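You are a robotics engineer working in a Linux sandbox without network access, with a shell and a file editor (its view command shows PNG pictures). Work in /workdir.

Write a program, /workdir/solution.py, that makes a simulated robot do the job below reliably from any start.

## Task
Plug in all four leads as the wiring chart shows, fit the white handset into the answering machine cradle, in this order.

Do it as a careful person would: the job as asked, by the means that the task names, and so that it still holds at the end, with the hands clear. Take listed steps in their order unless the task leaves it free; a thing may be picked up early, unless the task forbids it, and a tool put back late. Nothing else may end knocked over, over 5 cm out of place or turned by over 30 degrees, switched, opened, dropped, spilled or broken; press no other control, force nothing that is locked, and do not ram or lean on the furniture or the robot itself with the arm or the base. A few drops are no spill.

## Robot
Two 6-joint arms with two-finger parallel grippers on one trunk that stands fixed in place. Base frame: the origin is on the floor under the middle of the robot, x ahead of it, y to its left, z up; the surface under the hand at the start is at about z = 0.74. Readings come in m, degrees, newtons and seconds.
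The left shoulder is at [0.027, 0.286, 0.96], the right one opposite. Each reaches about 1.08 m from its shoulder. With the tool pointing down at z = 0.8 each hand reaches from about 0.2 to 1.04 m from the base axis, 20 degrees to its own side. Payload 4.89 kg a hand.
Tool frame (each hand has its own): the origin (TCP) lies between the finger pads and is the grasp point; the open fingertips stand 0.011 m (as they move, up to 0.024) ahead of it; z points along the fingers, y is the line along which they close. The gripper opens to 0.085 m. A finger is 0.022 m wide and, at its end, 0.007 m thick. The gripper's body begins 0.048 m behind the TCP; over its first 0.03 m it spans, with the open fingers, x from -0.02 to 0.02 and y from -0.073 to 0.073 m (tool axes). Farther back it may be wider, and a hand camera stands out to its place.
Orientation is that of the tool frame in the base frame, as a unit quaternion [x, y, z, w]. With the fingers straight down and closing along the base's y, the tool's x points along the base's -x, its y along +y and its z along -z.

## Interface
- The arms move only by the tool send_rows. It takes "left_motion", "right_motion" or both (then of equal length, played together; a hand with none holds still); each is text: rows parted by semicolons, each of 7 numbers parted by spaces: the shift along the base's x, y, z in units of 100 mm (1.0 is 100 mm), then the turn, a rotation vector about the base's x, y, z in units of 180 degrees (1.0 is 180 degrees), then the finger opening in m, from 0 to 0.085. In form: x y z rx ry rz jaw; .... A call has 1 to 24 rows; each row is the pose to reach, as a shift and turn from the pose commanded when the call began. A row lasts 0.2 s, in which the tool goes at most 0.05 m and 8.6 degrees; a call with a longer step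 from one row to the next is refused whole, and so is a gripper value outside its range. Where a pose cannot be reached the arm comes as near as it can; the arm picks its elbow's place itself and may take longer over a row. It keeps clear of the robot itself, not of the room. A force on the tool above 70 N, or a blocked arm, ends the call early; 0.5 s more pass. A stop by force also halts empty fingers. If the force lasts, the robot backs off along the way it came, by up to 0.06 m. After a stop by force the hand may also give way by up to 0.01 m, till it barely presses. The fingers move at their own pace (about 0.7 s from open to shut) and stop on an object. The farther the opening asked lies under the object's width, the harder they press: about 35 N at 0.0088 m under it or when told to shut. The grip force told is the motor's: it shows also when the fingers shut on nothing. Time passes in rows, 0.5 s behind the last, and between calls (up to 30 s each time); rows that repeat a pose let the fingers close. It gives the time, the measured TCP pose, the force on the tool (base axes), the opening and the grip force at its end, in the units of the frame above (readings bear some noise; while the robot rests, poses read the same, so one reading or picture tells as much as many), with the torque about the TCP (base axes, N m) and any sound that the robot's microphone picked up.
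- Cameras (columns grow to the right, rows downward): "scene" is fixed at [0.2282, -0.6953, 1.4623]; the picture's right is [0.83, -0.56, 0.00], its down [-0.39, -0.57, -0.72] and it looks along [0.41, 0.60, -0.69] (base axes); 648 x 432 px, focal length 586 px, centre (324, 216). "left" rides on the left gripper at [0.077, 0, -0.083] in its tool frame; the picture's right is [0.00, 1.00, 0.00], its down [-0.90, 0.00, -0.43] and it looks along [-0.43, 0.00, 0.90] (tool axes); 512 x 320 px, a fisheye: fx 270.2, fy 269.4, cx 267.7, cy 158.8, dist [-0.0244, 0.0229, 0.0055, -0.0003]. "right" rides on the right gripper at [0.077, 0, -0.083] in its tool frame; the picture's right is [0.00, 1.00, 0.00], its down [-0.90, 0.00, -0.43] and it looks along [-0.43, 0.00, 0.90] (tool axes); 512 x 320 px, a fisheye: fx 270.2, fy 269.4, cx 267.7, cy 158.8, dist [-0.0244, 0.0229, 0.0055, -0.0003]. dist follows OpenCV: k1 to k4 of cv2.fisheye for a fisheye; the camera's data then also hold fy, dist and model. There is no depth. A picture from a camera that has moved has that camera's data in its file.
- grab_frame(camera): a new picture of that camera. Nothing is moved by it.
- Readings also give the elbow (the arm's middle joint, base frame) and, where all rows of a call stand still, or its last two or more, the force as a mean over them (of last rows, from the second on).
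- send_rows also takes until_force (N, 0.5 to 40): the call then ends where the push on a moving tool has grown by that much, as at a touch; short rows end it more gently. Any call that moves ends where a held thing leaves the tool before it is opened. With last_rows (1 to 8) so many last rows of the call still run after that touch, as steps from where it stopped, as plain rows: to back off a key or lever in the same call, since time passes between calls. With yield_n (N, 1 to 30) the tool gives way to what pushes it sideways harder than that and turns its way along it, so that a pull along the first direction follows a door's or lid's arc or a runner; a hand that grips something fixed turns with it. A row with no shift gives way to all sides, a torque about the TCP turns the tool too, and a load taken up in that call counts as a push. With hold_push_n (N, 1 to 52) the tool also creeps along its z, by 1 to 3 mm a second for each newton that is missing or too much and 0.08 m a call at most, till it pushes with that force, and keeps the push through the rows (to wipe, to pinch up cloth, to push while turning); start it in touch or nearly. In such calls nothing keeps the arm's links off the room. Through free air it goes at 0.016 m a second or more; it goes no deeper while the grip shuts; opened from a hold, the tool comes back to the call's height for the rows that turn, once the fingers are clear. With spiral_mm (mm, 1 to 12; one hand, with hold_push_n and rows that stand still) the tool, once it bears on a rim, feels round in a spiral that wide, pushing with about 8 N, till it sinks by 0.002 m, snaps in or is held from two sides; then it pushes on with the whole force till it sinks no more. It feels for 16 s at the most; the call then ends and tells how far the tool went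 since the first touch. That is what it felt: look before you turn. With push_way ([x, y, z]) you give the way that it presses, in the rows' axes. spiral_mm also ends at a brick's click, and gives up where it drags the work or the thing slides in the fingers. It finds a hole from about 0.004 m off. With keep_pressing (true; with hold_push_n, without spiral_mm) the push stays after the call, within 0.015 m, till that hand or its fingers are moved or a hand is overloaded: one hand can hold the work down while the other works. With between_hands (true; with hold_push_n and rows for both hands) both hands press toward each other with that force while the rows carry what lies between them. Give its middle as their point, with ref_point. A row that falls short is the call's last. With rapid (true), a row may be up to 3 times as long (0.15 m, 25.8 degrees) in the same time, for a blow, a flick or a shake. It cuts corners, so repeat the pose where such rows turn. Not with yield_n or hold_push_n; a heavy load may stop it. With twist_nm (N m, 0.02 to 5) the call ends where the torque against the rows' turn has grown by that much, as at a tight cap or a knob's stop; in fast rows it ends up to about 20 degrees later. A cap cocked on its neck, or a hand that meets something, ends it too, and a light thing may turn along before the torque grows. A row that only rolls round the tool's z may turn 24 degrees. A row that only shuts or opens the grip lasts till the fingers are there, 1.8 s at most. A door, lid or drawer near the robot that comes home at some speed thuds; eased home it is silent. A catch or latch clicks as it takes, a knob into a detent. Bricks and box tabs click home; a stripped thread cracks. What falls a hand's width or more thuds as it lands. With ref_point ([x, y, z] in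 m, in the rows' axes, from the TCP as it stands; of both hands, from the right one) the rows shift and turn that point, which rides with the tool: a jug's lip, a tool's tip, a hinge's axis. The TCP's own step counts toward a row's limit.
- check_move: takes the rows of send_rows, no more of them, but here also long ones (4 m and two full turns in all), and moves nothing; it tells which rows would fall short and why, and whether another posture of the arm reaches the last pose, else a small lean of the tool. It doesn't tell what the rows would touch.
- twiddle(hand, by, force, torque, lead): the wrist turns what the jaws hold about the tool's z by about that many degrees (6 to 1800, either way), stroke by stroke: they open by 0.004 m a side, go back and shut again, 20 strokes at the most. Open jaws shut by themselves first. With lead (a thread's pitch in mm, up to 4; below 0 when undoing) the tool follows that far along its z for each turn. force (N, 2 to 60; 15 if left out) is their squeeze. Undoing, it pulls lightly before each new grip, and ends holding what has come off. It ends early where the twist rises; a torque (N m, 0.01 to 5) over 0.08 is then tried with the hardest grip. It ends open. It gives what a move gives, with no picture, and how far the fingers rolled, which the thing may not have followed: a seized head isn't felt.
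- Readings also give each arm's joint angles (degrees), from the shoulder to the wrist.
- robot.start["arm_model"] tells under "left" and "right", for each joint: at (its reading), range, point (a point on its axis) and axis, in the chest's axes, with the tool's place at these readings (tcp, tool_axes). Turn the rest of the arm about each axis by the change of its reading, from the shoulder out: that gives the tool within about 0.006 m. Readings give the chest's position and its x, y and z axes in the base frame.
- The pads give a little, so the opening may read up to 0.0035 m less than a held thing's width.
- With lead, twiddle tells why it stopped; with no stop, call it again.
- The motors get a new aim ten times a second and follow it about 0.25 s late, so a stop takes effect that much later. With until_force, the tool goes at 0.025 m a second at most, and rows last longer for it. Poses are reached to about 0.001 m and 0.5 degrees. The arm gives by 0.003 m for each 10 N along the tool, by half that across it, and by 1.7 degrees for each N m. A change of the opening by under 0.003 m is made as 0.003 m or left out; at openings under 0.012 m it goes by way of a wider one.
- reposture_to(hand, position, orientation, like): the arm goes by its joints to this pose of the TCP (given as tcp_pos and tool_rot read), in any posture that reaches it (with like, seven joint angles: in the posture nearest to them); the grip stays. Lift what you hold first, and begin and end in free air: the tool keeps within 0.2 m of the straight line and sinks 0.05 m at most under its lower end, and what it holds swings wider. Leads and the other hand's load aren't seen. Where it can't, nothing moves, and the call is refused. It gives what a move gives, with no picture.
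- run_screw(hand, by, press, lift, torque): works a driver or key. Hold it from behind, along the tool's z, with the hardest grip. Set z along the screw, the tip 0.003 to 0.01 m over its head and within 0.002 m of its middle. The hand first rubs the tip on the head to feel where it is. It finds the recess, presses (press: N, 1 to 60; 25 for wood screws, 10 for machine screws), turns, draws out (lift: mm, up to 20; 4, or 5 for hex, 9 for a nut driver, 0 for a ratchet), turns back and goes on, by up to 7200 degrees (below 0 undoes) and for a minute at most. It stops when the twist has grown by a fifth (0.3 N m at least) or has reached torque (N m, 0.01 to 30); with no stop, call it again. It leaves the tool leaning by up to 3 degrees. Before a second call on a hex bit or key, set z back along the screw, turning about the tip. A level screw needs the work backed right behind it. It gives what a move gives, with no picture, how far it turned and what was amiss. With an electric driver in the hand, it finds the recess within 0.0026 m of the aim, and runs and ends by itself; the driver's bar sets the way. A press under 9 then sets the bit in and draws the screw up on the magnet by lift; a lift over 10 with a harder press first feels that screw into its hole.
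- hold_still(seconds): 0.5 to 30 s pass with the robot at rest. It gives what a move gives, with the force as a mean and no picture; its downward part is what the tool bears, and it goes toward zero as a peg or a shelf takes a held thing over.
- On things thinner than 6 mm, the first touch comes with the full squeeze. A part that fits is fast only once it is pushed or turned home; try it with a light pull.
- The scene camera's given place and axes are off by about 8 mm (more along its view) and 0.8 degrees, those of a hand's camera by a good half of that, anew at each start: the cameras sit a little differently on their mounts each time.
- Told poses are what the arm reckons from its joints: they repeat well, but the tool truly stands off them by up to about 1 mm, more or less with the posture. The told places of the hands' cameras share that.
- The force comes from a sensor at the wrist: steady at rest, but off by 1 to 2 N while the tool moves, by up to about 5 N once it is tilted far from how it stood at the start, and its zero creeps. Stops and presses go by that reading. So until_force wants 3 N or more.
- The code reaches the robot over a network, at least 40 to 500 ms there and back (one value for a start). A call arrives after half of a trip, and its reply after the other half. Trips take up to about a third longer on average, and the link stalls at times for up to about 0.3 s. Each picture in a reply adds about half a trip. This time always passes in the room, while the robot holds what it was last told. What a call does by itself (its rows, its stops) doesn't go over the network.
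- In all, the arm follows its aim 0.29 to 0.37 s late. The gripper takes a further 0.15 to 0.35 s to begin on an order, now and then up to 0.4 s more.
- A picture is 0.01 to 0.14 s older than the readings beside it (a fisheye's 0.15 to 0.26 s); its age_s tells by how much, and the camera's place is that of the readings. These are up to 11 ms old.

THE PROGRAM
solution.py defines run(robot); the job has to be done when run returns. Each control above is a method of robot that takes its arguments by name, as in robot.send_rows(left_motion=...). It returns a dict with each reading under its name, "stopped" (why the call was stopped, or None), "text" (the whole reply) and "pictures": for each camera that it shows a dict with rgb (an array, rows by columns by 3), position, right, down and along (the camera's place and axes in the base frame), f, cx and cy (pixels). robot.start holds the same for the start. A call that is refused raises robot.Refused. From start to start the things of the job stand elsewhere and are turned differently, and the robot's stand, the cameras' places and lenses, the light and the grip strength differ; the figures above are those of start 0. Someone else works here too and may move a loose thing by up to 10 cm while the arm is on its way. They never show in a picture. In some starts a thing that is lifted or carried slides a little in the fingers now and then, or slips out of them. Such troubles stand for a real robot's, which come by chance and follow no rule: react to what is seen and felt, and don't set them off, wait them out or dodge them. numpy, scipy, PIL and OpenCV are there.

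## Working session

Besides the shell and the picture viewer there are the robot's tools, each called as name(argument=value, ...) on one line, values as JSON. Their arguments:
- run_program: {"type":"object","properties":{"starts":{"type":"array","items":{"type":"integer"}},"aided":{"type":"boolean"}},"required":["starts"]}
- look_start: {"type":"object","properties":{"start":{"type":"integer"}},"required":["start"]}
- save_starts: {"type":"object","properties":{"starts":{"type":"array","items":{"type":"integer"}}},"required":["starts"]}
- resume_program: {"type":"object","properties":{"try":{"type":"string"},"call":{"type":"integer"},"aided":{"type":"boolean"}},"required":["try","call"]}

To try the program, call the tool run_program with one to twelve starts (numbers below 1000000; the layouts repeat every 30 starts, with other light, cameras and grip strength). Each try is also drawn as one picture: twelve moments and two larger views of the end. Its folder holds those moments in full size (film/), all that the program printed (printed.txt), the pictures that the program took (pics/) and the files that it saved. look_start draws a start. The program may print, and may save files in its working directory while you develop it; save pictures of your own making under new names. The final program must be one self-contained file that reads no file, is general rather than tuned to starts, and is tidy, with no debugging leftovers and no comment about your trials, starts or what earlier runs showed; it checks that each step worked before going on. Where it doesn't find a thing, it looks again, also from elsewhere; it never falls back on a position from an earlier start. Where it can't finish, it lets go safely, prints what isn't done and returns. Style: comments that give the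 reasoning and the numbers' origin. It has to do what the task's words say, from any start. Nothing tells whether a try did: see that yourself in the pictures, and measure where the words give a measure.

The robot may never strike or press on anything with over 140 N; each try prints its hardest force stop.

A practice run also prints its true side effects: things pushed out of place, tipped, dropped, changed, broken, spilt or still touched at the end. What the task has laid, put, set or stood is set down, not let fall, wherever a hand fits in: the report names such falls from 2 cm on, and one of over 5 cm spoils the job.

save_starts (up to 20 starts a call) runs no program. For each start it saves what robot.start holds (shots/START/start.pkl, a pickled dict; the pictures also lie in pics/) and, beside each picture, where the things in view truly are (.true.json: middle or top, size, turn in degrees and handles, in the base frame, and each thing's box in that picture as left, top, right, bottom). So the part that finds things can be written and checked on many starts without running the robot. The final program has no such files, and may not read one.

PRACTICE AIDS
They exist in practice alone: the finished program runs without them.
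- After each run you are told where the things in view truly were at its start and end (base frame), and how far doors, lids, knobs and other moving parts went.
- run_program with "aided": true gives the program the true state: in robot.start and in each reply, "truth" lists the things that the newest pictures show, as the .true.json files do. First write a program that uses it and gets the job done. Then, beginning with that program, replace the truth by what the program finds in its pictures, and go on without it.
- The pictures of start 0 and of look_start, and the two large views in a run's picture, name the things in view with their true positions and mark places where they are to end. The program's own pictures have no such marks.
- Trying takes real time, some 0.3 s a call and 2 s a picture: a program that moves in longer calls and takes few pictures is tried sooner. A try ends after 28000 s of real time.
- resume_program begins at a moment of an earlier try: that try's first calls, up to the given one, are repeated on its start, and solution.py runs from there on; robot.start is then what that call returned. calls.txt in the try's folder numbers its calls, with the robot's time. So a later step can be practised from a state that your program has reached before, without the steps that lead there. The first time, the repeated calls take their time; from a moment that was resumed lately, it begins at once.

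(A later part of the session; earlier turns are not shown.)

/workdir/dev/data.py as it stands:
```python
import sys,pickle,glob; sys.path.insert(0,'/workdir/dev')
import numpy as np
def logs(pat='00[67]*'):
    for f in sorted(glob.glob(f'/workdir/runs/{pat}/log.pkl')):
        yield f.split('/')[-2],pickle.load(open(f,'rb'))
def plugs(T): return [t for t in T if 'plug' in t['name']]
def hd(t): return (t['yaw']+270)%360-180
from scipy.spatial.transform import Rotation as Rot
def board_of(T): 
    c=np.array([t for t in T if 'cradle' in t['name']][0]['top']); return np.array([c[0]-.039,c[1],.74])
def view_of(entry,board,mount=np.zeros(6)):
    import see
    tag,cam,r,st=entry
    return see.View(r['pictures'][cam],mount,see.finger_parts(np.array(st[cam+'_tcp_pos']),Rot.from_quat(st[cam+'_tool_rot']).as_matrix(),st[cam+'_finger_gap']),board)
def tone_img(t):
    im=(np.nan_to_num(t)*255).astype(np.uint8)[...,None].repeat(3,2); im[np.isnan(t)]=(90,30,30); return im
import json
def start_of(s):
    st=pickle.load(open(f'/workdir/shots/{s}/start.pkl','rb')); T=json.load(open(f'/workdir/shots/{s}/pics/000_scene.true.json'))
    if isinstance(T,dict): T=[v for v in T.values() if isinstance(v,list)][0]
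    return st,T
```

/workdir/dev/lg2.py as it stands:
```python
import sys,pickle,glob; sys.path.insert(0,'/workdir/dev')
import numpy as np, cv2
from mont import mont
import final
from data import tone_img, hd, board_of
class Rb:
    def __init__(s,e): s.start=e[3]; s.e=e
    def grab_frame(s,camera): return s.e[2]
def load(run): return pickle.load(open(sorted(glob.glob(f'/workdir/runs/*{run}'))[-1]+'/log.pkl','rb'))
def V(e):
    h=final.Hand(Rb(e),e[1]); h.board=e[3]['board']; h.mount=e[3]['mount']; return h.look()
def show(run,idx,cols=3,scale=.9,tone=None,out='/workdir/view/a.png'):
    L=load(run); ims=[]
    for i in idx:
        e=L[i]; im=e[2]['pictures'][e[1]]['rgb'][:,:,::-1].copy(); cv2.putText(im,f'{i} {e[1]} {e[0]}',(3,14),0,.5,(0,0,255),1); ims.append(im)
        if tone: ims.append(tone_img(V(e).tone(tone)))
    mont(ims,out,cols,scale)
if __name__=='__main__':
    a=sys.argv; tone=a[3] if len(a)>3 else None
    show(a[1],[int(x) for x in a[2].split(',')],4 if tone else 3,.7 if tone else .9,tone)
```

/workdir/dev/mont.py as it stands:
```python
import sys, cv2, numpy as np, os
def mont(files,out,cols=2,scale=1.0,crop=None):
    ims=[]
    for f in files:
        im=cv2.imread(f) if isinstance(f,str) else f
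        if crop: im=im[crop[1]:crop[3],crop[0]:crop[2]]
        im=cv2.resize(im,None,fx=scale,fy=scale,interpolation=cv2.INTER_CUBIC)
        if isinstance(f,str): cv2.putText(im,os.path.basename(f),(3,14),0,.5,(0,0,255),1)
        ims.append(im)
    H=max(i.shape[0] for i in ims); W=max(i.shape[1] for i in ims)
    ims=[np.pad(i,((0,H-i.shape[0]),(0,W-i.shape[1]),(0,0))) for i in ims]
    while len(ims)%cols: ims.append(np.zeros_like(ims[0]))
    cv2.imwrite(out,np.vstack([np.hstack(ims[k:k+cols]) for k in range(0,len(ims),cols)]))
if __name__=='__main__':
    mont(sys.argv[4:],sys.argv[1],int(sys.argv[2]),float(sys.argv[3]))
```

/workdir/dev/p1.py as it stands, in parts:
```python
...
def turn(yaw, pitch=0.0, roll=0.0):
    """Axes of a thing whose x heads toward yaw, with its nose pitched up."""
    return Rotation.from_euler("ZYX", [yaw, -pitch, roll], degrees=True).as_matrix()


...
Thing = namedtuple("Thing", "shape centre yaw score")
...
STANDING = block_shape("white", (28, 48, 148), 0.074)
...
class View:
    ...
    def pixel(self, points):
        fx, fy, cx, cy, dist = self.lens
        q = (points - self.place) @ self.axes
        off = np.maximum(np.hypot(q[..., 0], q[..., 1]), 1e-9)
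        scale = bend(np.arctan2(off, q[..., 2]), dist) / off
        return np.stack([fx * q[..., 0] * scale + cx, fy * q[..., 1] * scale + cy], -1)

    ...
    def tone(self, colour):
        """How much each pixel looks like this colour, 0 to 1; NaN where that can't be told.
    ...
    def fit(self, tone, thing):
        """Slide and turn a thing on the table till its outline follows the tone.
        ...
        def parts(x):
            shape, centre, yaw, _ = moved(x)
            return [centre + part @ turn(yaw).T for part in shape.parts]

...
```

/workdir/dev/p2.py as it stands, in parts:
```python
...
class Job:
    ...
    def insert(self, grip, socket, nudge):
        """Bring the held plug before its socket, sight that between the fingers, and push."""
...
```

View /workdir/view/a.png

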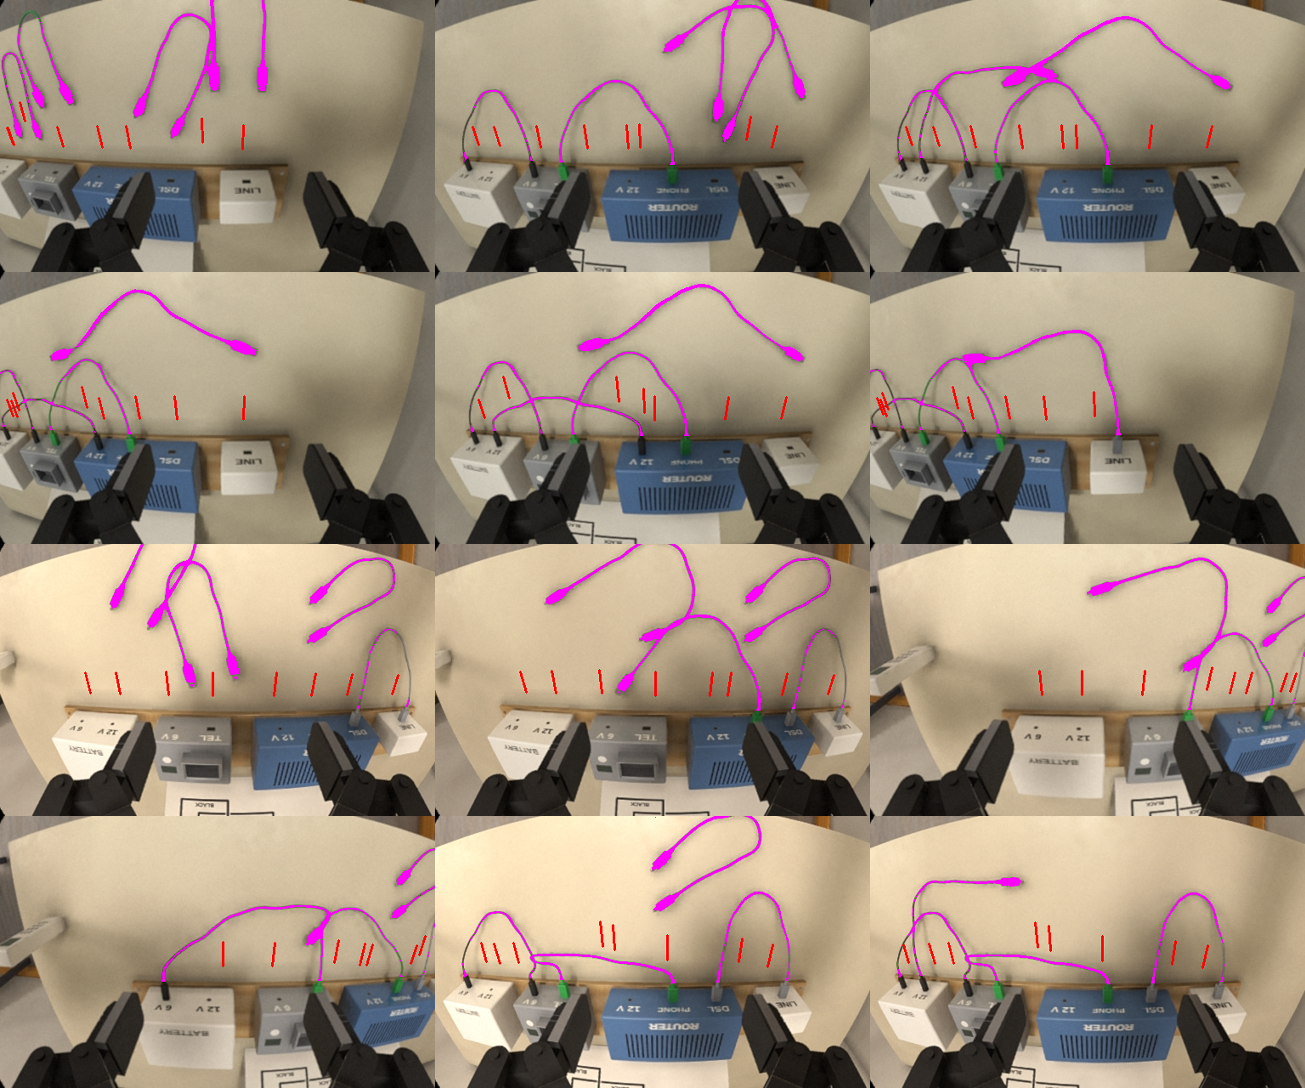

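run_program(starts=[60,61,62,63,64,65,66,67,68,69,70,79], aided=true)

```text
start 60: the program ran to its end; ended at 503 s after 266 calls; force stops 0; side effects: none; picture: runs/011_start60/film.png
truly, at the start (base frame, m): grey lead middle [0.512, 0.328, 0.742]; grey plug middle [0.616, 0.291, 0.746], turned -128.0 degrees; grey plug middle [0.571, 0.235, 0.746], turned -128.0 degrees; green lead middle [0.57, -0.11, 0.743]; green plug middle [0.644, -0.029, 0.746], turned -61.0 degrees; green plug middle [0.678, -0.092, 0.746], turned -61.0 degrees; black lead middle [0.582, 0.064, 0.743]; black plug middle [0.677, 0.118, 0.746], turned -79.0 degrees; black plug middle [0.69, 0.048, 0.746], turned -80.0 degrees; black lead middle [0.61, -0.194, 0.743]; black plug middle [0.706, -0.143, 0.746], turned -82.0 degrees; black plug middle [0.717, -0.214, 0.746], turned -82.0 degrees; white handset middle [0.589, -0.467, 0.814], turned -33.0 degrees; answering machine cradle top [0.836, -0.086, 0.824], turned -90.0 degrees
truly, at the end (base frame, m): grey lead middle [0.685, 0.241, 0.765]; grey plug middle [0.784, 0.304, 0.787], turned -90.0 degrees; grey plug middle [0.784, 0.179, 0.788], turned -90.0 degrees; green lead middle [0.692, 0.017, 0.765]; green plug middle [0.784, 0.109, 0.788], turned -90.0 degrees; green plug middle [0.784, -0.074, 0.788], turned -90.0 degrees; black lead middle [0.719, -0.106, 0.78]; black plug middle [0.78, 0.039, 0.788], turned -89.0 degrees; black plug middle [0.782, -0.251, 0.788], turned -90.0 degrees; black lead middle [0.691, -0.229, 0.766]; black plug middle [0.782, -0.138, 0.788], turned -90.0 degrees; black plug middle [0.782, -0.321, 0.788], turned -90.0 degrees; white handset middle [0.835, -0.087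, 0.898], turned -90.0 degrees; answering machine cradle top [0.836, -0.086, 0.824], turned -90.0 degrees
All leads and the handset are in.
real 614 cpu 18 sim 503.0 pics 71 {'grasp_plug': 9, 'insert': 8, 'lay_plug': 1, 'park': 1, 'cradle': 1} []

start 61: the program ran to its end; ended at 556 s after 259 calls; force stops 0; side effects: none; picture: runs/011_start61/film.png
truly, at the start (base frame, m): grey lead middle [0.479, 0.371, 0.743]; grey plug middle [0.584, 0.406, 0.746], turned -91.0 degrees; grey plug middle [0.583, 0.334, 0.746], turned -91.0 degrees; green lead middle [0.524, 0.005, 0.743]; green plug middle [0.635, 0.002, 0.746], turned -111.0 degrees; green plug middle [0.609, -0.065, 0.746], turned -111.0 degrees; black lead middle [0.497, 0.148, 0.743]; black plug middle [0.603, 0.172, 0.746], turned -97.0 degrees; black plug middle [0.594, 0.101, 0.746], turned -97.0 degrees; black lead middle [0.472, -0.224, 0.743]; black plug middle [0.577, -0.196, 0.746], turned -95.0 degrees; black plug middle [0.571, -0.268, 0.746], turned -95.0 degrees; white handset middle [0.48, -0.35, 0.814], turned -22.0 degrees; answering machine cradle top [0.73, -0.05, 0.824], turned -90.0 degrees
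truly, at the end (base frame, m): grey lead middle [0.579, 0.277, 0.765]; grey plug middle [0.678, 0.34, 0.788], turned -90.0 degrees; grey plug middle [0.678, 0.215, 0.788], turned -90.0 degrees; green lead middle [0.585, 0.053, 0.765]; green plug middle [0.678, 0.145, 0.788], turned -89.0 degrees; green plug middle [0.678, -0.039, 0.788], turned -90.0 degrees; black lead middle [0.615, -0.07, 0.78]; black plug middle [0.676, 0.075, 0.788], turned -90.0 degrees; black plug middle [0.676, -0.215, 0.788], turned -91.0 degrees; black lead middle [0.586, -0.194, 0.764]; black plug middle [0.676, -0.103, 0.788], turned -90.0 degrees; black plug middle [0.676, -0.285, 0.788], turned -90.0 degrees; white handset middle [0.729, -0.051, 0.898], turned -90.0 degrees; answering machine cradle top [0.73, -0.05, 0.824], turned -90.0 degrees
All leads and the handset are in.
real 652 cpu 17 sim 556.2 pics 67 {'grasp_plug': 9, 'insert': 8, 'lay_plug': 1, 'park': 1, 'cradle': 1} []

start 62: the program ran to its end; ended at 529 s after 274 calls; force stops 0; side effects: none; picture: runs/011_start62/film.png
truly, at the start (base frame, m): grey lead middle [0.352, 0.325, 0.743]; grey plug middle [0.456, 0.361, 0.746], turned -90.0 degrees; grey plug middle [0.456, 0.289, 0.746], turned -90.0 degrees; green lead middle [0.371, -0.055, 0.743]; green plug middle [0.469, 0.015, 0.746], turned -66.0 degrees; green plug middle [0.471, -0.066, 0.746], turned -69.0 degrees; black lead middle [0.43, 0.241, 0.743]; black plug middle [0.54, 0.226, 0.746], turned -122.0 degrees; black plug middle [0.503, 0.165, 0.746], turned -122.0 degrees; black lead middle [0.44, -0.139, 0.743]; black plug middle [0.544, -0.1, 0.746], turned -83.0 degrees; black plug middle [0.54, -0.171, 0.746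], turned -90.0 degrees; white handset middle [0.525, -0.386, 0.814], turned 89.0 degrees; answering machine cradle top [0.659, -0.05, 0.824], turned -90.0 degrees
truly, at the end (base frame, m): grey lead middle [0.508, 0.277, 0.766]; grey plug middle [0.607, 0.34, 0.788], turned -90.0 degrees; grey plug middle [0.607, 0.215, 0.788], turned -90.0 degrees; green lead middle [0.514, 0.052, 0.765]; green plug middle [0.606, 0.144, 0.788], turned -89.0 degrees; green plug middle [0.607, -0.039, 0.788], turned -90.0 degrees; black lead middle [0.544, -0.07, 0.78]; black plug middle [0.605, 0.075, 0.787], turned -90.0 degrees; black plug middle [0.605, -0.215, 0.788], turned -91.0 degrees; black lead middle [0.515, -0.194, 0.765]; black plug middle [0.605, -0.102, 0.788], turned -90.0 degrees; black plug middle [0.605, -0.285, 0.788], turned -90.0 degrees; white handset middle [0.659, -0.05, 0.898], turned -90.0 degrees; answering machine cradle top [0.659, -0.05, 0.824], turned -90.0 degrees
All leads and the handset are in.
real 669 cpu 18 sim 529.1 pics 70 {'grasp_plug': 10, 'insert': 8, 'lay_plug': 2, 'park': 1, 'cradle': 1} []

start 63: the program ran to its end; ended at 1626 s after 932 calls; force stops 0; side effects: none; picture: runs/011_start63/film.png
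truly, at the start (base frame, m): grey lead middle [0.454, 0.424, 0.742]; grey plug middle [0.555, 0.468, 0.746], turned -85.0 degrees; grey plug middle [0.561, 0.396, 0.746], turned -85.0 degrees; green lead middle [0.498, 0.153, 0.743]; green plug middle [0.608, 0.15, 0.746], turned -110.0 degrees; green plug middle [0.583, 0.082, 0.746], turned -110.0 degrees; black lead middle [0.562, 0.311, 0.743]; black plug middle [0.655, 0.366, 0.746], turned -79.0 degrees; black plug middle [0.669, 0.295, 0.746], turned -79.0 degrees; black lead middle [0.46, -0.048, 0.743]; black plug middle [0.568, -0.064, 0.746], turned -118.0 degrees; black plug middle [0.534, -0.127, 0.746], turned -118.0 degrees; white handset middle [0.591, -0.211, 0.814], turned -175.0 degrees; answering machine cradle top [0.765, 0.056, 0.824], turned -90.0 degrees
truly, at the end (base frame, m): grey lead middle [0.614, 0.383, 0.765]; grey plug middle [0.713, 0.445, 0.788], turned -90.0 degrees; grey plug middle [0.713, 0.32, 0.788], turned -90.0 degrees; green lead middle [0.621, 0.159, 0.765]; green plug middle [0.713, 0.25, 0.788], turned -90.0 degrees; green plug middle [0.713, 0.067, 0.788], turned -90.0 degrees; black lead middle [0.65, 0.036, 0.78]; black plug middle [0.711, 0.181, 0.788], turned -90.0 degrees; black plug middle [0.711, -0.109, 0.788], turned -91.0 degrees; black lead middle [0.615, 0.024, 0.754]; black plug middle [0.601, -0.073, 0.746], turned 162.0 degrees; black plug middle [0.711, 0.004, 0.788], turned -90.0 degrees; white handset middle [0.591, -0.211, 0.814], turned -175.0 degrees; answering machine cradle top [0.765, 0.056, 0.824], turned -90.0 degrees
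Not done: no plug is home in battery 6 V; the handset is not in its cradle
real 1573 cpu 88 sim 1625.8 pics 404 {'grasp_plug': 115, 'insert': 7, 'lay_plug': 1, 'park': 0, 'cradle': 0} []

start 64: the program ran to its end; ended at 851 s after 436 calls; force stops 3, the hardest at 70 N; side effects: none; picture: runs/011_start64/film.png
truly, at the start (base frame, m): grey lead middle [0.513, 0.491, 0.743]; grey plug middle [0.618, 0.46, 0.746], turned -125.0 degrees; grey plug middle [0.577, 0.401, 0.746], turned -125.0 degrees; green lead middle [0.557, 0.072, 0.743]; green plug middle [0.667, 0.084, 0.746], turned -103.0 degrees; green plug middle [0.651, 0.014, 0.746], turned -103.0 degrees; black lead middle [0.535, 0.278, 0.743]; black plug middle [0.626, 0.337, 0.746], turned -77.0 degrees; black plug middle [0.643, 0.267, 0.746], turned -77.0 degrees; black lead middle [0.511, -0.103, 0.743]; black plug middle [0.603, -0.044, 0.746], turned -77.0 degrees; black plug middle [0.619, -0.114, 0.746], turned -77.0 degrees; white handset middle [0.511, -0.295, 0.814], turned -19.0 degrees; answering machine cradle top [0.765, 0.056, 0.824], turned -90.0 degrees
truly, at the end (base frame, m): grey lead middle [0.613, 0.382, 0.765]; grey plug middle [0.711, 0.446, 0.788], turned -90.0 degrees; grey plug middle [0.713, 0.321, 0.788], turned -90.0 degrees; green lead middle [0.62, 0.158, 0.766]; green plug middle [0.713, 0.25, 0.788], turned -89.0 degrees; green plug middle [0.713, 0.067, 0.788], turned -90.0 degrees; black lead middle [0.585, 0.218, 0.755]; black plug middle [0.628, 0.336, 0.746], turned -49.0 degrees; black plug middle [0.711, 0.181, 0.788], turned -90.0 degrees; black lead middle [0.681, -0.092, 0.765]; black plug middle [0.711, -0.109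, 0.788], turned -90.0 degrees; black plug middle [0.711, 0.003, 0.788], turned -89.0 degrees; white handset middle [0.764, 0.056, 0.898], turned -90.0 degrees; answering machine cradle top [0.765, 0.056, 0.824], turned -90.0 degrees
Not done: no plug is home in battery 6 V
real 918 cpu 36 sim 850.7 pics 153 {'grasp_plug': 36, 'insert': 7, 'lay_plug': 3, 'park': 1, 'cradle': 1} ['66:carry_plug:stopped in row 3 (left hand): the held thing left the tool', '311:grasp_plug:stopped in row 17 (right hand): the held thing left the tool', '329:grasp_plug:stops so far: 1, the hardest at 70 N', '329:grasp_plug:stopped in row 17 (right hand): the force on the tool passed its limit', '331:loose_plugs:stops so far: 1, the hardest at 70 N', '333:loose_plugs:stops so far: 1, the hardest at 70 N']

start 65: the program ran to its end; ended at 512 s after 258 calls; force stops 0; side effects: none; picture: runs/011_start65/film.png
truly, at the start (base frame, m): grey lead middle [0.437, 0.421, 0.743]; grey plug middle [0.543, 0.392, 0.746], turned -124.0 degrees; grey plug middle [0.503, 0.332, 0.746], turned -124.0 degrees; green lead middle [0.512, 0.064, 0.743]; green plug middle [0.621, 0.087, 0.746], turned -98.0 degrees; green plug middle [0.61, 0.016, 0.746], turned -98.0 degrees; black lead middle [0.481, 0.151, 0.743]; black plug middle [0.567, 0.216, 0.746], turned -70.0 degrees; black plug middle [0.591, 0.149, 0.746], turned -72.0 degrees; black lead middle [0.51, -0.102, 0.743]; black plug middle [0.616, -0.125, 0.746], turned -122.0 degrees; black plug middle [0.577, -0.186, 0.746], turned -122.0 degrees; white handset middle [0.485, -0.268, 0.814], turned -155.0 degrees; answering machine cradle top [0.73, 0.02, 0.824], turned -90.0 degrees
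truly, at the end (base frame, m): grey lead middle [0.579, 0.348, 0.765]; grey plug middle [0.678, 0.41, 0.788], turned -90.0 degrees; grey plug middle [0.678, 0.285, 0.788], turned -90.0 degrees; green lead middle [0.586, 0.123, 0.765]; green plug middle [0.678, 0.215, 0.788], turned -90.0 degrees; green plug middle [0.678, 0.032, 0.788], turned -90.0 degrees; black lead middle [0.614, 0.001, 0.779]; black plug middle [0.676, 0.145, 0.788], turned -90.0 degrees; black plug middle [0.676, -0.144, 0.787], turned -91.0 degrees; black lead middle [0.585, -0.123, 0.764]; black plug middle [0.675, -0.032, 0.787], turned -89.0 degrees; black plug middle [0.676, -0.215, 0.787], turned -90.0 degrees; white handset middle [0.73, 0.02, 0.898], turned -90.0 degrees; answering machine cradle top [0.73, 0.02, 0.824], turned -90.0 degrees
All leads and the handset are in.
real 607 cpu 16 sim 511.7 pics 67 {'grasp_plug': 9, 'insert': 8, 'lay_plug': 1, 'park': 1, 'cradle': 1} []

start 66: the program ran to its end; ended at 968 s after 477 calls; force stops 0; side effects: none; picture: runs/011_start66/film.png
truly, at the start (base frame, m): grey lead middle [0.496, 0.333, 0.743]; grey plug middle [0.602, 0.362, 0.746], turned -94.0 degrees; grey plug middle [0.597, 0.29, 0.746], turned -94.0 degrees; green lead middle [0.54, -0.088, 0.743]; green plug middle [0.621, -0.014, 0.746], turned -67.0 degrees; green plug middle [0.65, -0.08, 0.746], turned -67.0 degrees; black lead middle [0.528, 0.141, 0.743]; black plug middle [0.632, 0.171, 0.746], turned -94.0 degrees; black plug middle [0.628, 0.099, 0.746], turned -94.0 degrees; black lead middle [0.502, -0.292, 0.743]; black plug middle [0.592, -0.231, 0.746], turned -75.0 degrees; black plug middle [0.611, -0.3, 0.746], turned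 -75.0 degrees; white handset middle [0.578, -0.47, 0.814], turned -164.0 degrees; answering machine cradle top [0.765, -0.086, 0.824], turned -90.0 degrees
truly, at the end (base frame, m): grey lead middle [0.614, 0.242, 0.766]; grey plug middle [0.713, 0.304, 0.788], turned -90.0 degrees; grey plug middle [0.713, 0.179, 0.788], turned -90.0 degrees; green lead middle [0.621, 0.017, 0.765]; green plug middle [0.713, 0.109, 0.788], turned -90.0 degrees; green plug middle [0.713, -0.074, 0.788], turned -90.0 degrees; black lead middle [0.65, -0.105, 0.78]; black plug middle [0.711, 0.039, 0.788], turned -90.0 degrees; black plug middle [0.711, -0.25, 0.788], turned -91.0 degrees; black lead middle [0.621, -0.229, 0.764]; black plug middle [0.711, -0.138, 0.788], turned -90.0 degrees; black plug middle [0.711, -0.321, 0.788], turned -90.0 degrees; white handset middle [0.578, -0.47, 0.814], turned -164.0 degrees; answering machine cradle top [0.765, -0.086, 0.824], turned -90.0 degrees
Not done: the handset is not in its cradle
real 993 cpu 53 sim 968.1 pics 178 {'grasp_plug': 9, 'insert': 8, 'lay_plug': 1, 'park': 0, 'cradle': 0} []

start 67: the program ran to its end; ended at 682 s after 309 calls; force stops 0; side effects: none; picture: runs/011_start67/film.png
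truly, at the start (base frame, m): grey lead middle [0.587, 0.344, 0.743]; grey plug middle [0.697, 0.35, 0.746], turned -106.0 degrees; grey plug middle [0.678, 0.281, 0.746], turned -106.0 degrees; green lead middle [0.642, -0.023, 0.743]; green plug middle [0.731, 0.042, 0.746], turned -73.0 degrees; green plug middle [0.753, -0.027, 0.746], turned -73.0 degrees; black lead middle [0.601, 0.11, 0.743]; black plug middle [0.686, 0.177, 0.746], turned -71.0 degrees; black plug middle [0.709, 0.109, 0.746], turned -71.0 degrees; black lead middle [0.612, -0.25, 0.743]; black plug middle [0.678, -0.164, 0.746], turned -57.0 degrees; black plug middle [0.717, -0.224, 0.746], turned -57.0 degrees; white handset middle [0.771, -0.338, 0.814], turned -162.0 degrees; answering machine cradle top [0.871, -0.051, 0.824], turned -90.0 degrees
truly, at the end (base frame, m): grey lead middle [0.719, 0.276, 0.766]; grey plug middle [0.817, 0.339, 0.788], turned -89.0 degrees; grey plug middle [0.819, 0.214, 0.788], turned -90.0 degrees; green lead middle [0.727, 0.052, 0.765]; green plug middle [0.819, 0.144, 0.788], turned -90.0 degrees; green plug middle [0.819, -0.039, 0.788], turned -90.0 degrees; black lead middle [0.756, -0.07, 0.78]; black plug middle [0.817, 0.074, 0.788], turned -90.0 degrees; black plug middle [0.817, -0.215, 0.788], turned -91.0 degrees; black lead middle [0.726, -0.194, 0.765]; black plug middle [0.815, -0.102, 0.788], turned -90.0 degrees; black plug middle [0.817, -0.285, 0.788], turned -90.0 degrees; white handset middle [0.871, -0.051, 0.898], turned -90.0 degrees; answering machine cradle top [0.871, -0.051, 0.824], turned -90.0 degrees
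All leads and the handset are in.
real 758 cpu 24 sim 681.5 pics 90 {'grasp_plug': 9, 'insert': 8, 'lay_plug': 1, 'park': 0, 'cradle': 1} []

start 68: the program ran to its end; ended at 483 s after 260 calls; force stops 0; side effects: none; picture: runs/011_start68/film.png
truly, at the start (base frame, m): grey lead middle [0.545, 0.242, 0.743]; grey plug middle [0.655, 0.251, 0.746], turned -104.0 degrees; grey plug middle [0.638, 0.181, 0.746], turned -104.0 degrees; green lead middle [0.551, -0.06, 0.743]; green plug middle [0.651, -0.014, 0.746], turned -84.0 degrees; green plug middle [0.659, -0.085, 0.746], turned -84.0 degrees; black lead middle [0.595, 0.11, 0.743]; black plug middle [0.698, 0.147, 0.746], turned -89.0 degrees; black plug middle [0.698, 0.075, 0.746], turned -89.0 degrees; black lead middle [0.575, -0.253, 0.743]; black plug middle [0.684, -0.255, 0.746], turned -111.0 degrees; black plug middle [0.659, -0.322, 0.746], turned -111.0 degrees; white handset middle [0.598, -0.418, 0.814], turned -11.0 degrees; answering machine cradle top [0.8, -0.121, 0.824], turned -90.0 degrees
truly, at the end (base frame, m): grey lead middle [0.65, 0.206, 0.765]; grey plug middle [0.748, 0.269, 0.788], turned -90.0 degrees; grey plug middle [0.748, 0.144, 0.788], turned -90.0 degrees; green lead middle [0.656, -0.018, 0.765]; green plug middle [0.748, 0.074, 0.788], turned -90.0 degrees; green plug middle [0.748, -0.109, 0.788], turned -90.0 degrees; black lead middle [0.685, -0.141, 0.779]; black plug middle [0.747, 0.004, 0.787], turned -90.0 degrees; black plug middle [0.746, -0.286, 0.787], turned -91.0 degrees; black lead middle [0.656, -0.265, 0.764]; black plug middle [0.746, -0.173, 0.787], turned -89.0 degrees; black plug middle [0.746, -0.356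, 0.788], turned -90.0 degrees; white handset middle [0.8, -0.122, 0.898], turned -90.0 degrees; answering machine cradle top [0.8, -0.121, 0.824], turned -90.0 degrees
All leads and the handset are in.
real 591 cpu 16 sim 483.4 pics 67 {'grasp_plug': 9, 'insert': 8, 'lay_plug': 1, 'park': 1, 'cradle': 1} []

start 69: the program ran to its end; ended at 475 s after 258 calls; force stops 0; side effects: none; picture: runs/011_start69/film.png
truly, at the start (base frame, m): grey lead middle [0.486, 0.282, 0.743]; grey plug middle [0.596, 0.276, 0.746], turned -112.0 degrees; grey plug middle [0.569, 0.209, 0.746], turned -112.0 degrees; green lead middle [0.489, -0.085, 0.743]; green plug middle [0.598, -0.107, 0.746], turned -120.0 degrees; green plug middle [0.561, -0.169, 0.746], turned -120.0 degrees; black lead middle [0.479, 0.063, 0.743]; black plug middle [0.585, 0.039, 0.746], turned -122.0 degrees; black plug middle [0.547, -0.022, 0.746], turned -122.0 degrees; black lead middle [0.51, -0.321, 0.743]; black plug middle [0.59, -0.247, 0.746], turned -67.0 degrees; black plug middle [0.619, -0.313, 0.746], turned -67.0 degrees; white handset middle [0.528, -0.484, 0.814], turned 10.0 degrees; answering machine cradle top [0.73, -0.121, 0.824], turned -90.0 degrees
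truly, at the end (base frame, m): grey lead middle [0.578, 0.207, 0.766]; grey plug middle [0.678, 0.269, 0.788], turned -90.0 degrees; grey plug middle [0.677, 0.144, 0.788], turned -90.0 degrees; green lead middle [0.586, -0.018, 0.765]; green plug middle [0.678, 0.074, 0.788], turned -90.0 degrees; green plug middle [0.678, -0.109, 0.788], turned -90.0 degrees; black lead middle [0.614, -0.141, 0.779]; black plug middle [0.676, 0.004, 0.788], turned -90.0 degrees; black plug middle [0.676, -0.286, 0.787], turned -91.0 degrees; black lead middle [0.585, -0.265, 0.764]; black plug middle [0.676, -0.173, 0.787], turned -90.0 degrees; black plug middle [0.676, -0.356, 0.787], turned -90.0 degrees; white handset middle [0.73, -0.121, 0.898], turned -90.0 degrees; answering machine cradle top [0.73, -0.121, 0.824], turned -90.0 degrees
All leads and the handset are in.
real 592 cpu 16 sim 475.4 pics 67 {'grasp_plug': 9, 'insert': 8, 'lay_plug': 1, 'park': 1, 'cradle': 1} []

start 70: the program ran to its end; ended at 491 s after 258 calls; force stops 0; side effects: none; picture: runs/011_start70/film.png
truly, at the start (base frame, m): grey lead middle [0.525, 0.344, 0.743]; grey plug middle [0.625, 0.392, 0.746], turned -83.0 degrees; grey plug middle [0.633, 0.32, 0.746], turned -83.0 degrees; green lead middle [0.549, 0.024, 0.743]; green plug middle [0.653, 0.059, 0.746], turned -91.0 degrees; green plug middle [0.652, -0.013, 0.746], turned -91.0 degrees; black lead middle [0.595, 0.146, 0.743]; black plug middle [0.671, 0.224, 0.746], turned -64.0 degrees; black plug middle [0.703, 0.159, 0.746], turned -64.0 degrees; black lead middle [0.589, -0.078, 0.743]; black plug middle [0.698, -0.078, 0.746], turned -110.0 degrees; black plug middle [0.674, -0.146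, 0.746], turned -110.0 degrees; white handset middle [0.676, -0.262, 0.814], turned 63.0 degrees; answering machine cradle top [0.8, 0.02, 0.824], turned -90.0 degrees
truly, at the end (base frame, m): grey lead middle [0.65, 0.348, 0.765]; grey plug middle [0.748, 0.41, 0.788], turned -90.0 degrees; grey plug middle [0.748, 0.285, 0.788], turned -90.0 degrees; green lead middle [0.656, 0.123, 0.765]; green plug middle [0.748, 0.215, 0.788], turned -90.0 degrees; green plug middle [0.748, 0.032, 0.788], turned -90.0 degrees; black lead middle [0.684, 0.0, 0.78]; black plug middle [0.745, 0.145, 0.788], turned -89.0 degrees; black plug middle [0.747, -0.144, 0.788], turned -91.0 degrees; black lead middle [0.656, -0.123, 0.764]; black plug middle [0.747, -0.032, 0.787], turned -91.0 degrees; black plug middle [0.747, -0.215, 0.788], turned -90.0 degrees; white handset middle [0.8, 0.02, 0.898], turned -90.0 degrees; answering machine cradle top [0.8, 0.02, 0.824], turned -90.0 degrees
All leads and the handset are in.
real 581 cpu 16 sim 491.4 pics 67 {'grasp_plug': 9, 'insert': 8, 'lay_plug': 1, 'park': 1, 'cradle': 1} []

start 79: the program ran to its end; ended at 628 s after 261 calls; force stops 0; side effects: none; picture: runs/011_start79/film.png
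truly, at the start (base frame, m): grey lead middle [0.455, 0.272, 0.74]; grey plug middle [0.562, 0.245, 0.746], turned -123.0 degrees; grey plug middle [0.522, 0.185, 0.746], turned -123.0 degrees; green lead middle [0.553, -0.177, 0.743]; green plug middle [0.625, -0.102, 0.746], turned -56.0 degrees; green plug middle [0.666, -0.161, 0.746], turned -56.0 degrees; black lead middle [0.546, 0.055, 0.743]; black plug middle [0.654, 0.042, 0.746], turned -116.0 degrees; black plug middle [0.622, -0.023, 0.746], turned -116.0 degrees; black lead middle [0.525, -0.267, 0.743]; black plug middle [0.606, -0.194, 0.746], turned -67.0 degrees; black plug middle [0.634, -0.26, 0.746], turned -67.0 degrees; white handset middle [0.781, -0.492, 0.814], turned 161.0 degrees; answering machine cradle top [0.8, -0.121, 0.824], turned -90.0 degrees
truly, at the end (base frame, m): grey lead middle [0.65, 0.206, 0.765]; grey plug middle [0.748, 0.269, 0.788], turned -90.0 degrees; grey plug middle [0.748, 0.144, 0.788], turned -90.0 degrees; green lead middle [0.657, -0.01, 0.765]; green plug middle [0.748, 0.074, 0.788], turned -90.0 degrees; green plug middle [0.748, -0.109, 0.788], turned -90.0 degrees; black lead middle [0.685, -0.141, 0.78]; black plug middle [0.747, 0.004, 0.788], turned -90.0 degrees; black plug middle [0.747, -0.286, 0.788], turned -91.0 degrees; black lead middle [0.656, -0.264, 0.765]; black plug middle [0.747, -0.173, 0.788], turned -90.0 degrees; black plug middle [0.746, -0.356, 0.788], turned -91.0 degrees; white handset middle [0.8, -0.122, 0.898], turned -90.0 degrees; answering machine cradle top [0.8, -0.121, 0.824], turned -90.0 degrees
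All leads and the handset are in.
real 721 cpu 18 sim 627.6 pics 69 {'grasp_plug': 9, 'insert': 8, 'lay_plug': 1, 'park': 1, 'cradle': 1} []
```

```bash
cd /workdir; for s in 60 64 67 70; do grep -A3 "insert \[-0.03" runs/011_start$s/trace.txt | grep push | grep -v "gap 0.02" | awk '{printf "%s ", $0; print ""}' | cut -c1-130 | grep -B1 -n snap | grep -v "^--" | awk -F'[][]' '{print $2, "|", $4, ($0~/snap/?"snap":"")}' | paste -sd' ' | sed 's/snap /snap\n/g' | cut -c1-170; echo; done | head -40; for s in 63 66 67; do echo == $s; grep -E "^<< (spot_handset|shows|ready|find_handset)|^      T.*whi" runs/011_start$s/trace.txt | cut -c1-100 | sed 's/ T .*whi/ T whi/' | head -14; done
```

```text
-0.0259  0.2651  0.8092 | 7.5, -1.3, -2.7  -0.0227  0.2651  0.8084 | -2.4, 0.3, -0.9 snap
-0.0276  0.0123  0.8098 | 4.7, 3.0, -0.3  -0.0206  0.0121  0.8099 | -3.9, 1.6, -0.7 snap
-0.0243 -0.2352  0.8095 | 4.0, 0.5, -2.4  -0.0174 -0.2349  0.8093 | -1.5, -0.2, 3.0 snap
-0.0217 -0.0521  0.8098 | 6.0, 2.3, -2.0  -0.0173 -0.0519  0.8093 | -2.2, 0.9, 3.5 snap
-0.0257 -0.1648  0.8093 | 4.1, 2.3, -1.6  -0.0173 -0.1648  0.8092 | -0.5, 0.7, 2.0 snap

-0.0229  0.2647  0.809  | 1.6, 0.3, -2.3  -0.0179  0.2644  0.8087 | -2.9, 0.9, -1.2 snap
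-0.0224  0.3894  0.8087 | 6.6, -0.1, -4.4 snap
-0.0248  0.1946  0.8091 | 1.1, -0.3, -1.2  -0.0194  0.1946  0.8087 | -3.3, 1.0, -1.1 snap
-0.025   0.0114  0.8092 | 0.0, 0.0, -1.9  -0.0194  0.0114  0.809  | -1.7, 0.7, -1.7 snap
-0.0235 -0.0519  0.8081 | 8.8, 0.4, -1.5  -0.0168 -0.0518  0.807  | 3.2, 0.1, -0.9 snap
-0.0236 -0.1656  0.8095 | 0.0, -0.5, -0.1  -0.0173 -0.1655  0.8076 | 0.9, -1.3, -4.1 snap
-0.0237  0.1247  0.8097 | 4.2, -0.9, -1.3  -0.0152  0.1243  0.8083 | -5.8, 1.9, 0.4 snap

-0.0246  0.2644  0.8092 | 3.8, -1.0, -0.7  -0.0183  0.2641  0.8084 | 2.0, -0.5, -1.1 snap
-0.0242  0.3892  0.8083 | 8.0, -1.3, -1.5 snap
-0.0262  0.1944  0.8089 | 2.1, -0.3, -0.6  -0.0191  0.1941  0.8083 | 2.5, -0.5, -1.5 snap
-0.0249  0.0111  0.8088 | 4.9, -1.0, -0.5  -0.0209  0.011   0.8082 | -0.7, 0.9, -1.3 snap
-0.0244 -0.2351  0.8081 | 3.8, -0.4, -1.8  -0.0166 -0.2347  0.808  | -3.5, -0.7, 1.5 snap
-0.0232 -0.0519  0.8081 | 6.4, 1.8, -2.8 snap
-0.0244 -0.1649  0.8092 | 2.8, 1.3, -1.2  -0.0171 -0.1649  0.8087 | -2.8, 0.1, -1.5 snap
-0.0265  0.1244  0.8085 | 3.2, -0.3, -1.5  -0.0165  0.1241  0.8082 | -1.5, 0.3, 0.1 snap

-0.0232  0.2658  0.8087 | 6.0, -1.2, -2.4  -0.0203  0.2656  0.8087 | -2.9, -0.3, -1.1 snap
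-0.0268  0.3905  0.8093 | 2.9, -0.9, -0.8  -0.0209  0.3908  0.8086 | -2.7, -0.3, -0.5 snap
-0.0251  0.1953  0.8091 | 3.4, -2.0, -1.8  -0.0198  0.1952  0.8089 | -1.2, 0.1, -0.3 snap
-0.0235  0.0123  0.8088 | 3.7, -1.5, -2.2  -0.0194  0.0121  0.8091 | -3.8, 0.3, -0.4 snap
-0.0255 -0.2345  0.8067 | 2.1, 1.5, -3.7  -0.0195 -0.2347  0.807  | -0.8, 1.0, -2.4 snap
-0.0241 -0.0514  0.8083 | 3.1, 1.7, -3.1  -0.0174 -0.0516  0.8075 | 2.1, 1.3, -1.6 snap
-0.0298 -0.1646  0.8081 | 0.1, 0.9, -1.1  -0.0181 -0.1646  0.8076 | 2.5, 1.4, -1.2 snap
-0.0229  0.1255  0.8085 | 6.5, -2.2, -2.3 snap

== 63
      T T gre(-0.171,0.412,0.746,5,90) gre(-0.165,0.340,0.746,5,90) grn(-0.118,0.094,0.746,-20,90) g
<< spot_handset stand(-0.1338,-0.2653,-84,s0.88)
<< spot_handset stand(-0.1347,-0.2662,-85,s0.99)
<< find_handset stand(-0.1347,-0.2662,-85,s0.99)
<< spot_handset stand(-0.1347,-0.2662,-85,s0.99)
<< spot_handset stand(-0.1348,-0.2662,-84,s0.99)
<< find_handset stand(-0.1348,-0.2662,-84,s0.99)
<< spot_handset stand(-0.1347,-0.2664,-85,s0.99)
<< spot_handset stand(-0.1348,-0.2663,-85,s0.99)
<< find_handset stand(-0.1348,-0.2663,-85,s0.99)
<< spot_handset stand(-0.1349,-0.2661,-85,s0.99)
<< spot_handset stand(-0.1349,-0.2660,-85,s0.99)
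<< find_handset stand(-0.1349,-0.2660,-85,s0.99)
<< spot_handset stand(-0.1349,-0.2664,-85,s0.99)
== 66
      T T gre(-0.124,0.448,0.746,-4,90) gre(-0.129,0.376,0.746,-4,90) grn(-0.105,0.072,0.746,23,90) 
<< spot_handset stand(-0.1463,-0.3843,105,s0.79)
<< spot_handset stand(-0.1471,-0.3840,-74,s0.99)
<< find_handset stand(-0.1471,-0.3840,-74,s0.99)
<< spot_handset stand(-0.1469,-0.3839,-74,s0.99)
<< spot_handset stand(-0.1469,-0.3839,-74,s0.99)
<< find_handset stand(-0.1469,-0.3839,-74,s0.99)
<< spot_handset stand(-0.1472,-0.3842,-74,s0.99)
<< spot_handset stand(-0.1472,-0.3842,-74,s0.99)
<< find_handset stand(-0.1472,-0.3842,-74,s0.99)
<< spot_handset stand(-0.1470,-0.3842,-74,s0.99)
<< spot_handset stand(-0.1470,-0.3842,-74,s0.99)
<< find_handset stand(-0.1470,-0.3842,-74,s0.99)
<< spot_handset stand(-0.1471,-0.3839,-74,s0.99)
== 67
      T T gre(-0.135,0.401,0.746,-16,90) gre(-0.154,0.332,0.746,-16,90) grn(-0.101,0.093,0.746,17,90
<< spot_handset edge(-0.0047,-0.2800,10,s0.93)
<< spot_handset edge(-0.0940,-0.2407,-56,s0.65)
<< spot_handset stand(-0.0602,-0.2883,-73,s0.78)
<< spot_handset stand(-0.0604,-0.2876,-72,s0.99)
<< find_handset stand(-0.0604,-0.2876,-72,s0.99)
<< spot_handset stand(-0.0604,-0.2875,-72,s0.99)
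<< spot_handset stand(-0.0604,-0.2875,-72,s0.99)
<< find_handset stand(-0.0604,-0.2875,-72,s0.99)
<< spot_handset stand(-0.0603,-0.2875,-72,s0.99)
<< spot_handset stand(-0.0602,-0.2873,-72,s0.99)
<< find_handset stand(-0.0602,-0.2873,-72,s0.99)
<< spot_handset stand(-0.0604,-0.2871,-72,s0.99)
<< spot_handset stand(-0.0604,-0.2871,-72,s0.99)
```

```bash
cd /workdir; python - <<'E'
import sys; sys.path.insert(0,'/workdir/dev')
from lg2 import *; from final import *
ims=[]
for s in (63,66,67,60,65,70):
    L=load(f'011_start{s}'); i=[i for i,e in enumerate(L) if e[0]=='ready_handset'][0]
    v=V(L[i]); T=[t for t in L[i][2]['truth'] if 'handset' in t['name']][0]; t=v.tone('white'); th=Thing(STANDING,np.array(T['centre']),hd(T),0); f=v.fit(t,th)
    print(s,i,hd(T),f.centre-th.centre,f.score)
    im=v.rgb[:,:,::-1].copy(); cv2.polylines(im,[cv2.convexHull(v.pixel(th.centre+STANDING.parts[0]@turn(th.yaw).T).astype(np.int32))],True,(0,0,255)); ims+=[im,tone_img(t)]
mont(ims,'/workdir/view/a.png',4,.7)
E
```

```text
63 17 -85.0 [-0.01874348 -0.04512108  0.        ] 0.07102688
66 17 -74.0 [-0.00342676  0.00048442  0.        ] 0.36063758
67 19 -72.0 [ 0.0137331  -0.01361378  0.        ] 0.09204503
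60 17 57.0 [0.00325271 0.0013196  0.        ] 0.84631705
65 17 -65.0 [-0.00193895 -0.00104277  0.        ] 0.742902
70 17 153.0 [ 0.00135143 -0.0008375   0.        ] 0.7776427
```

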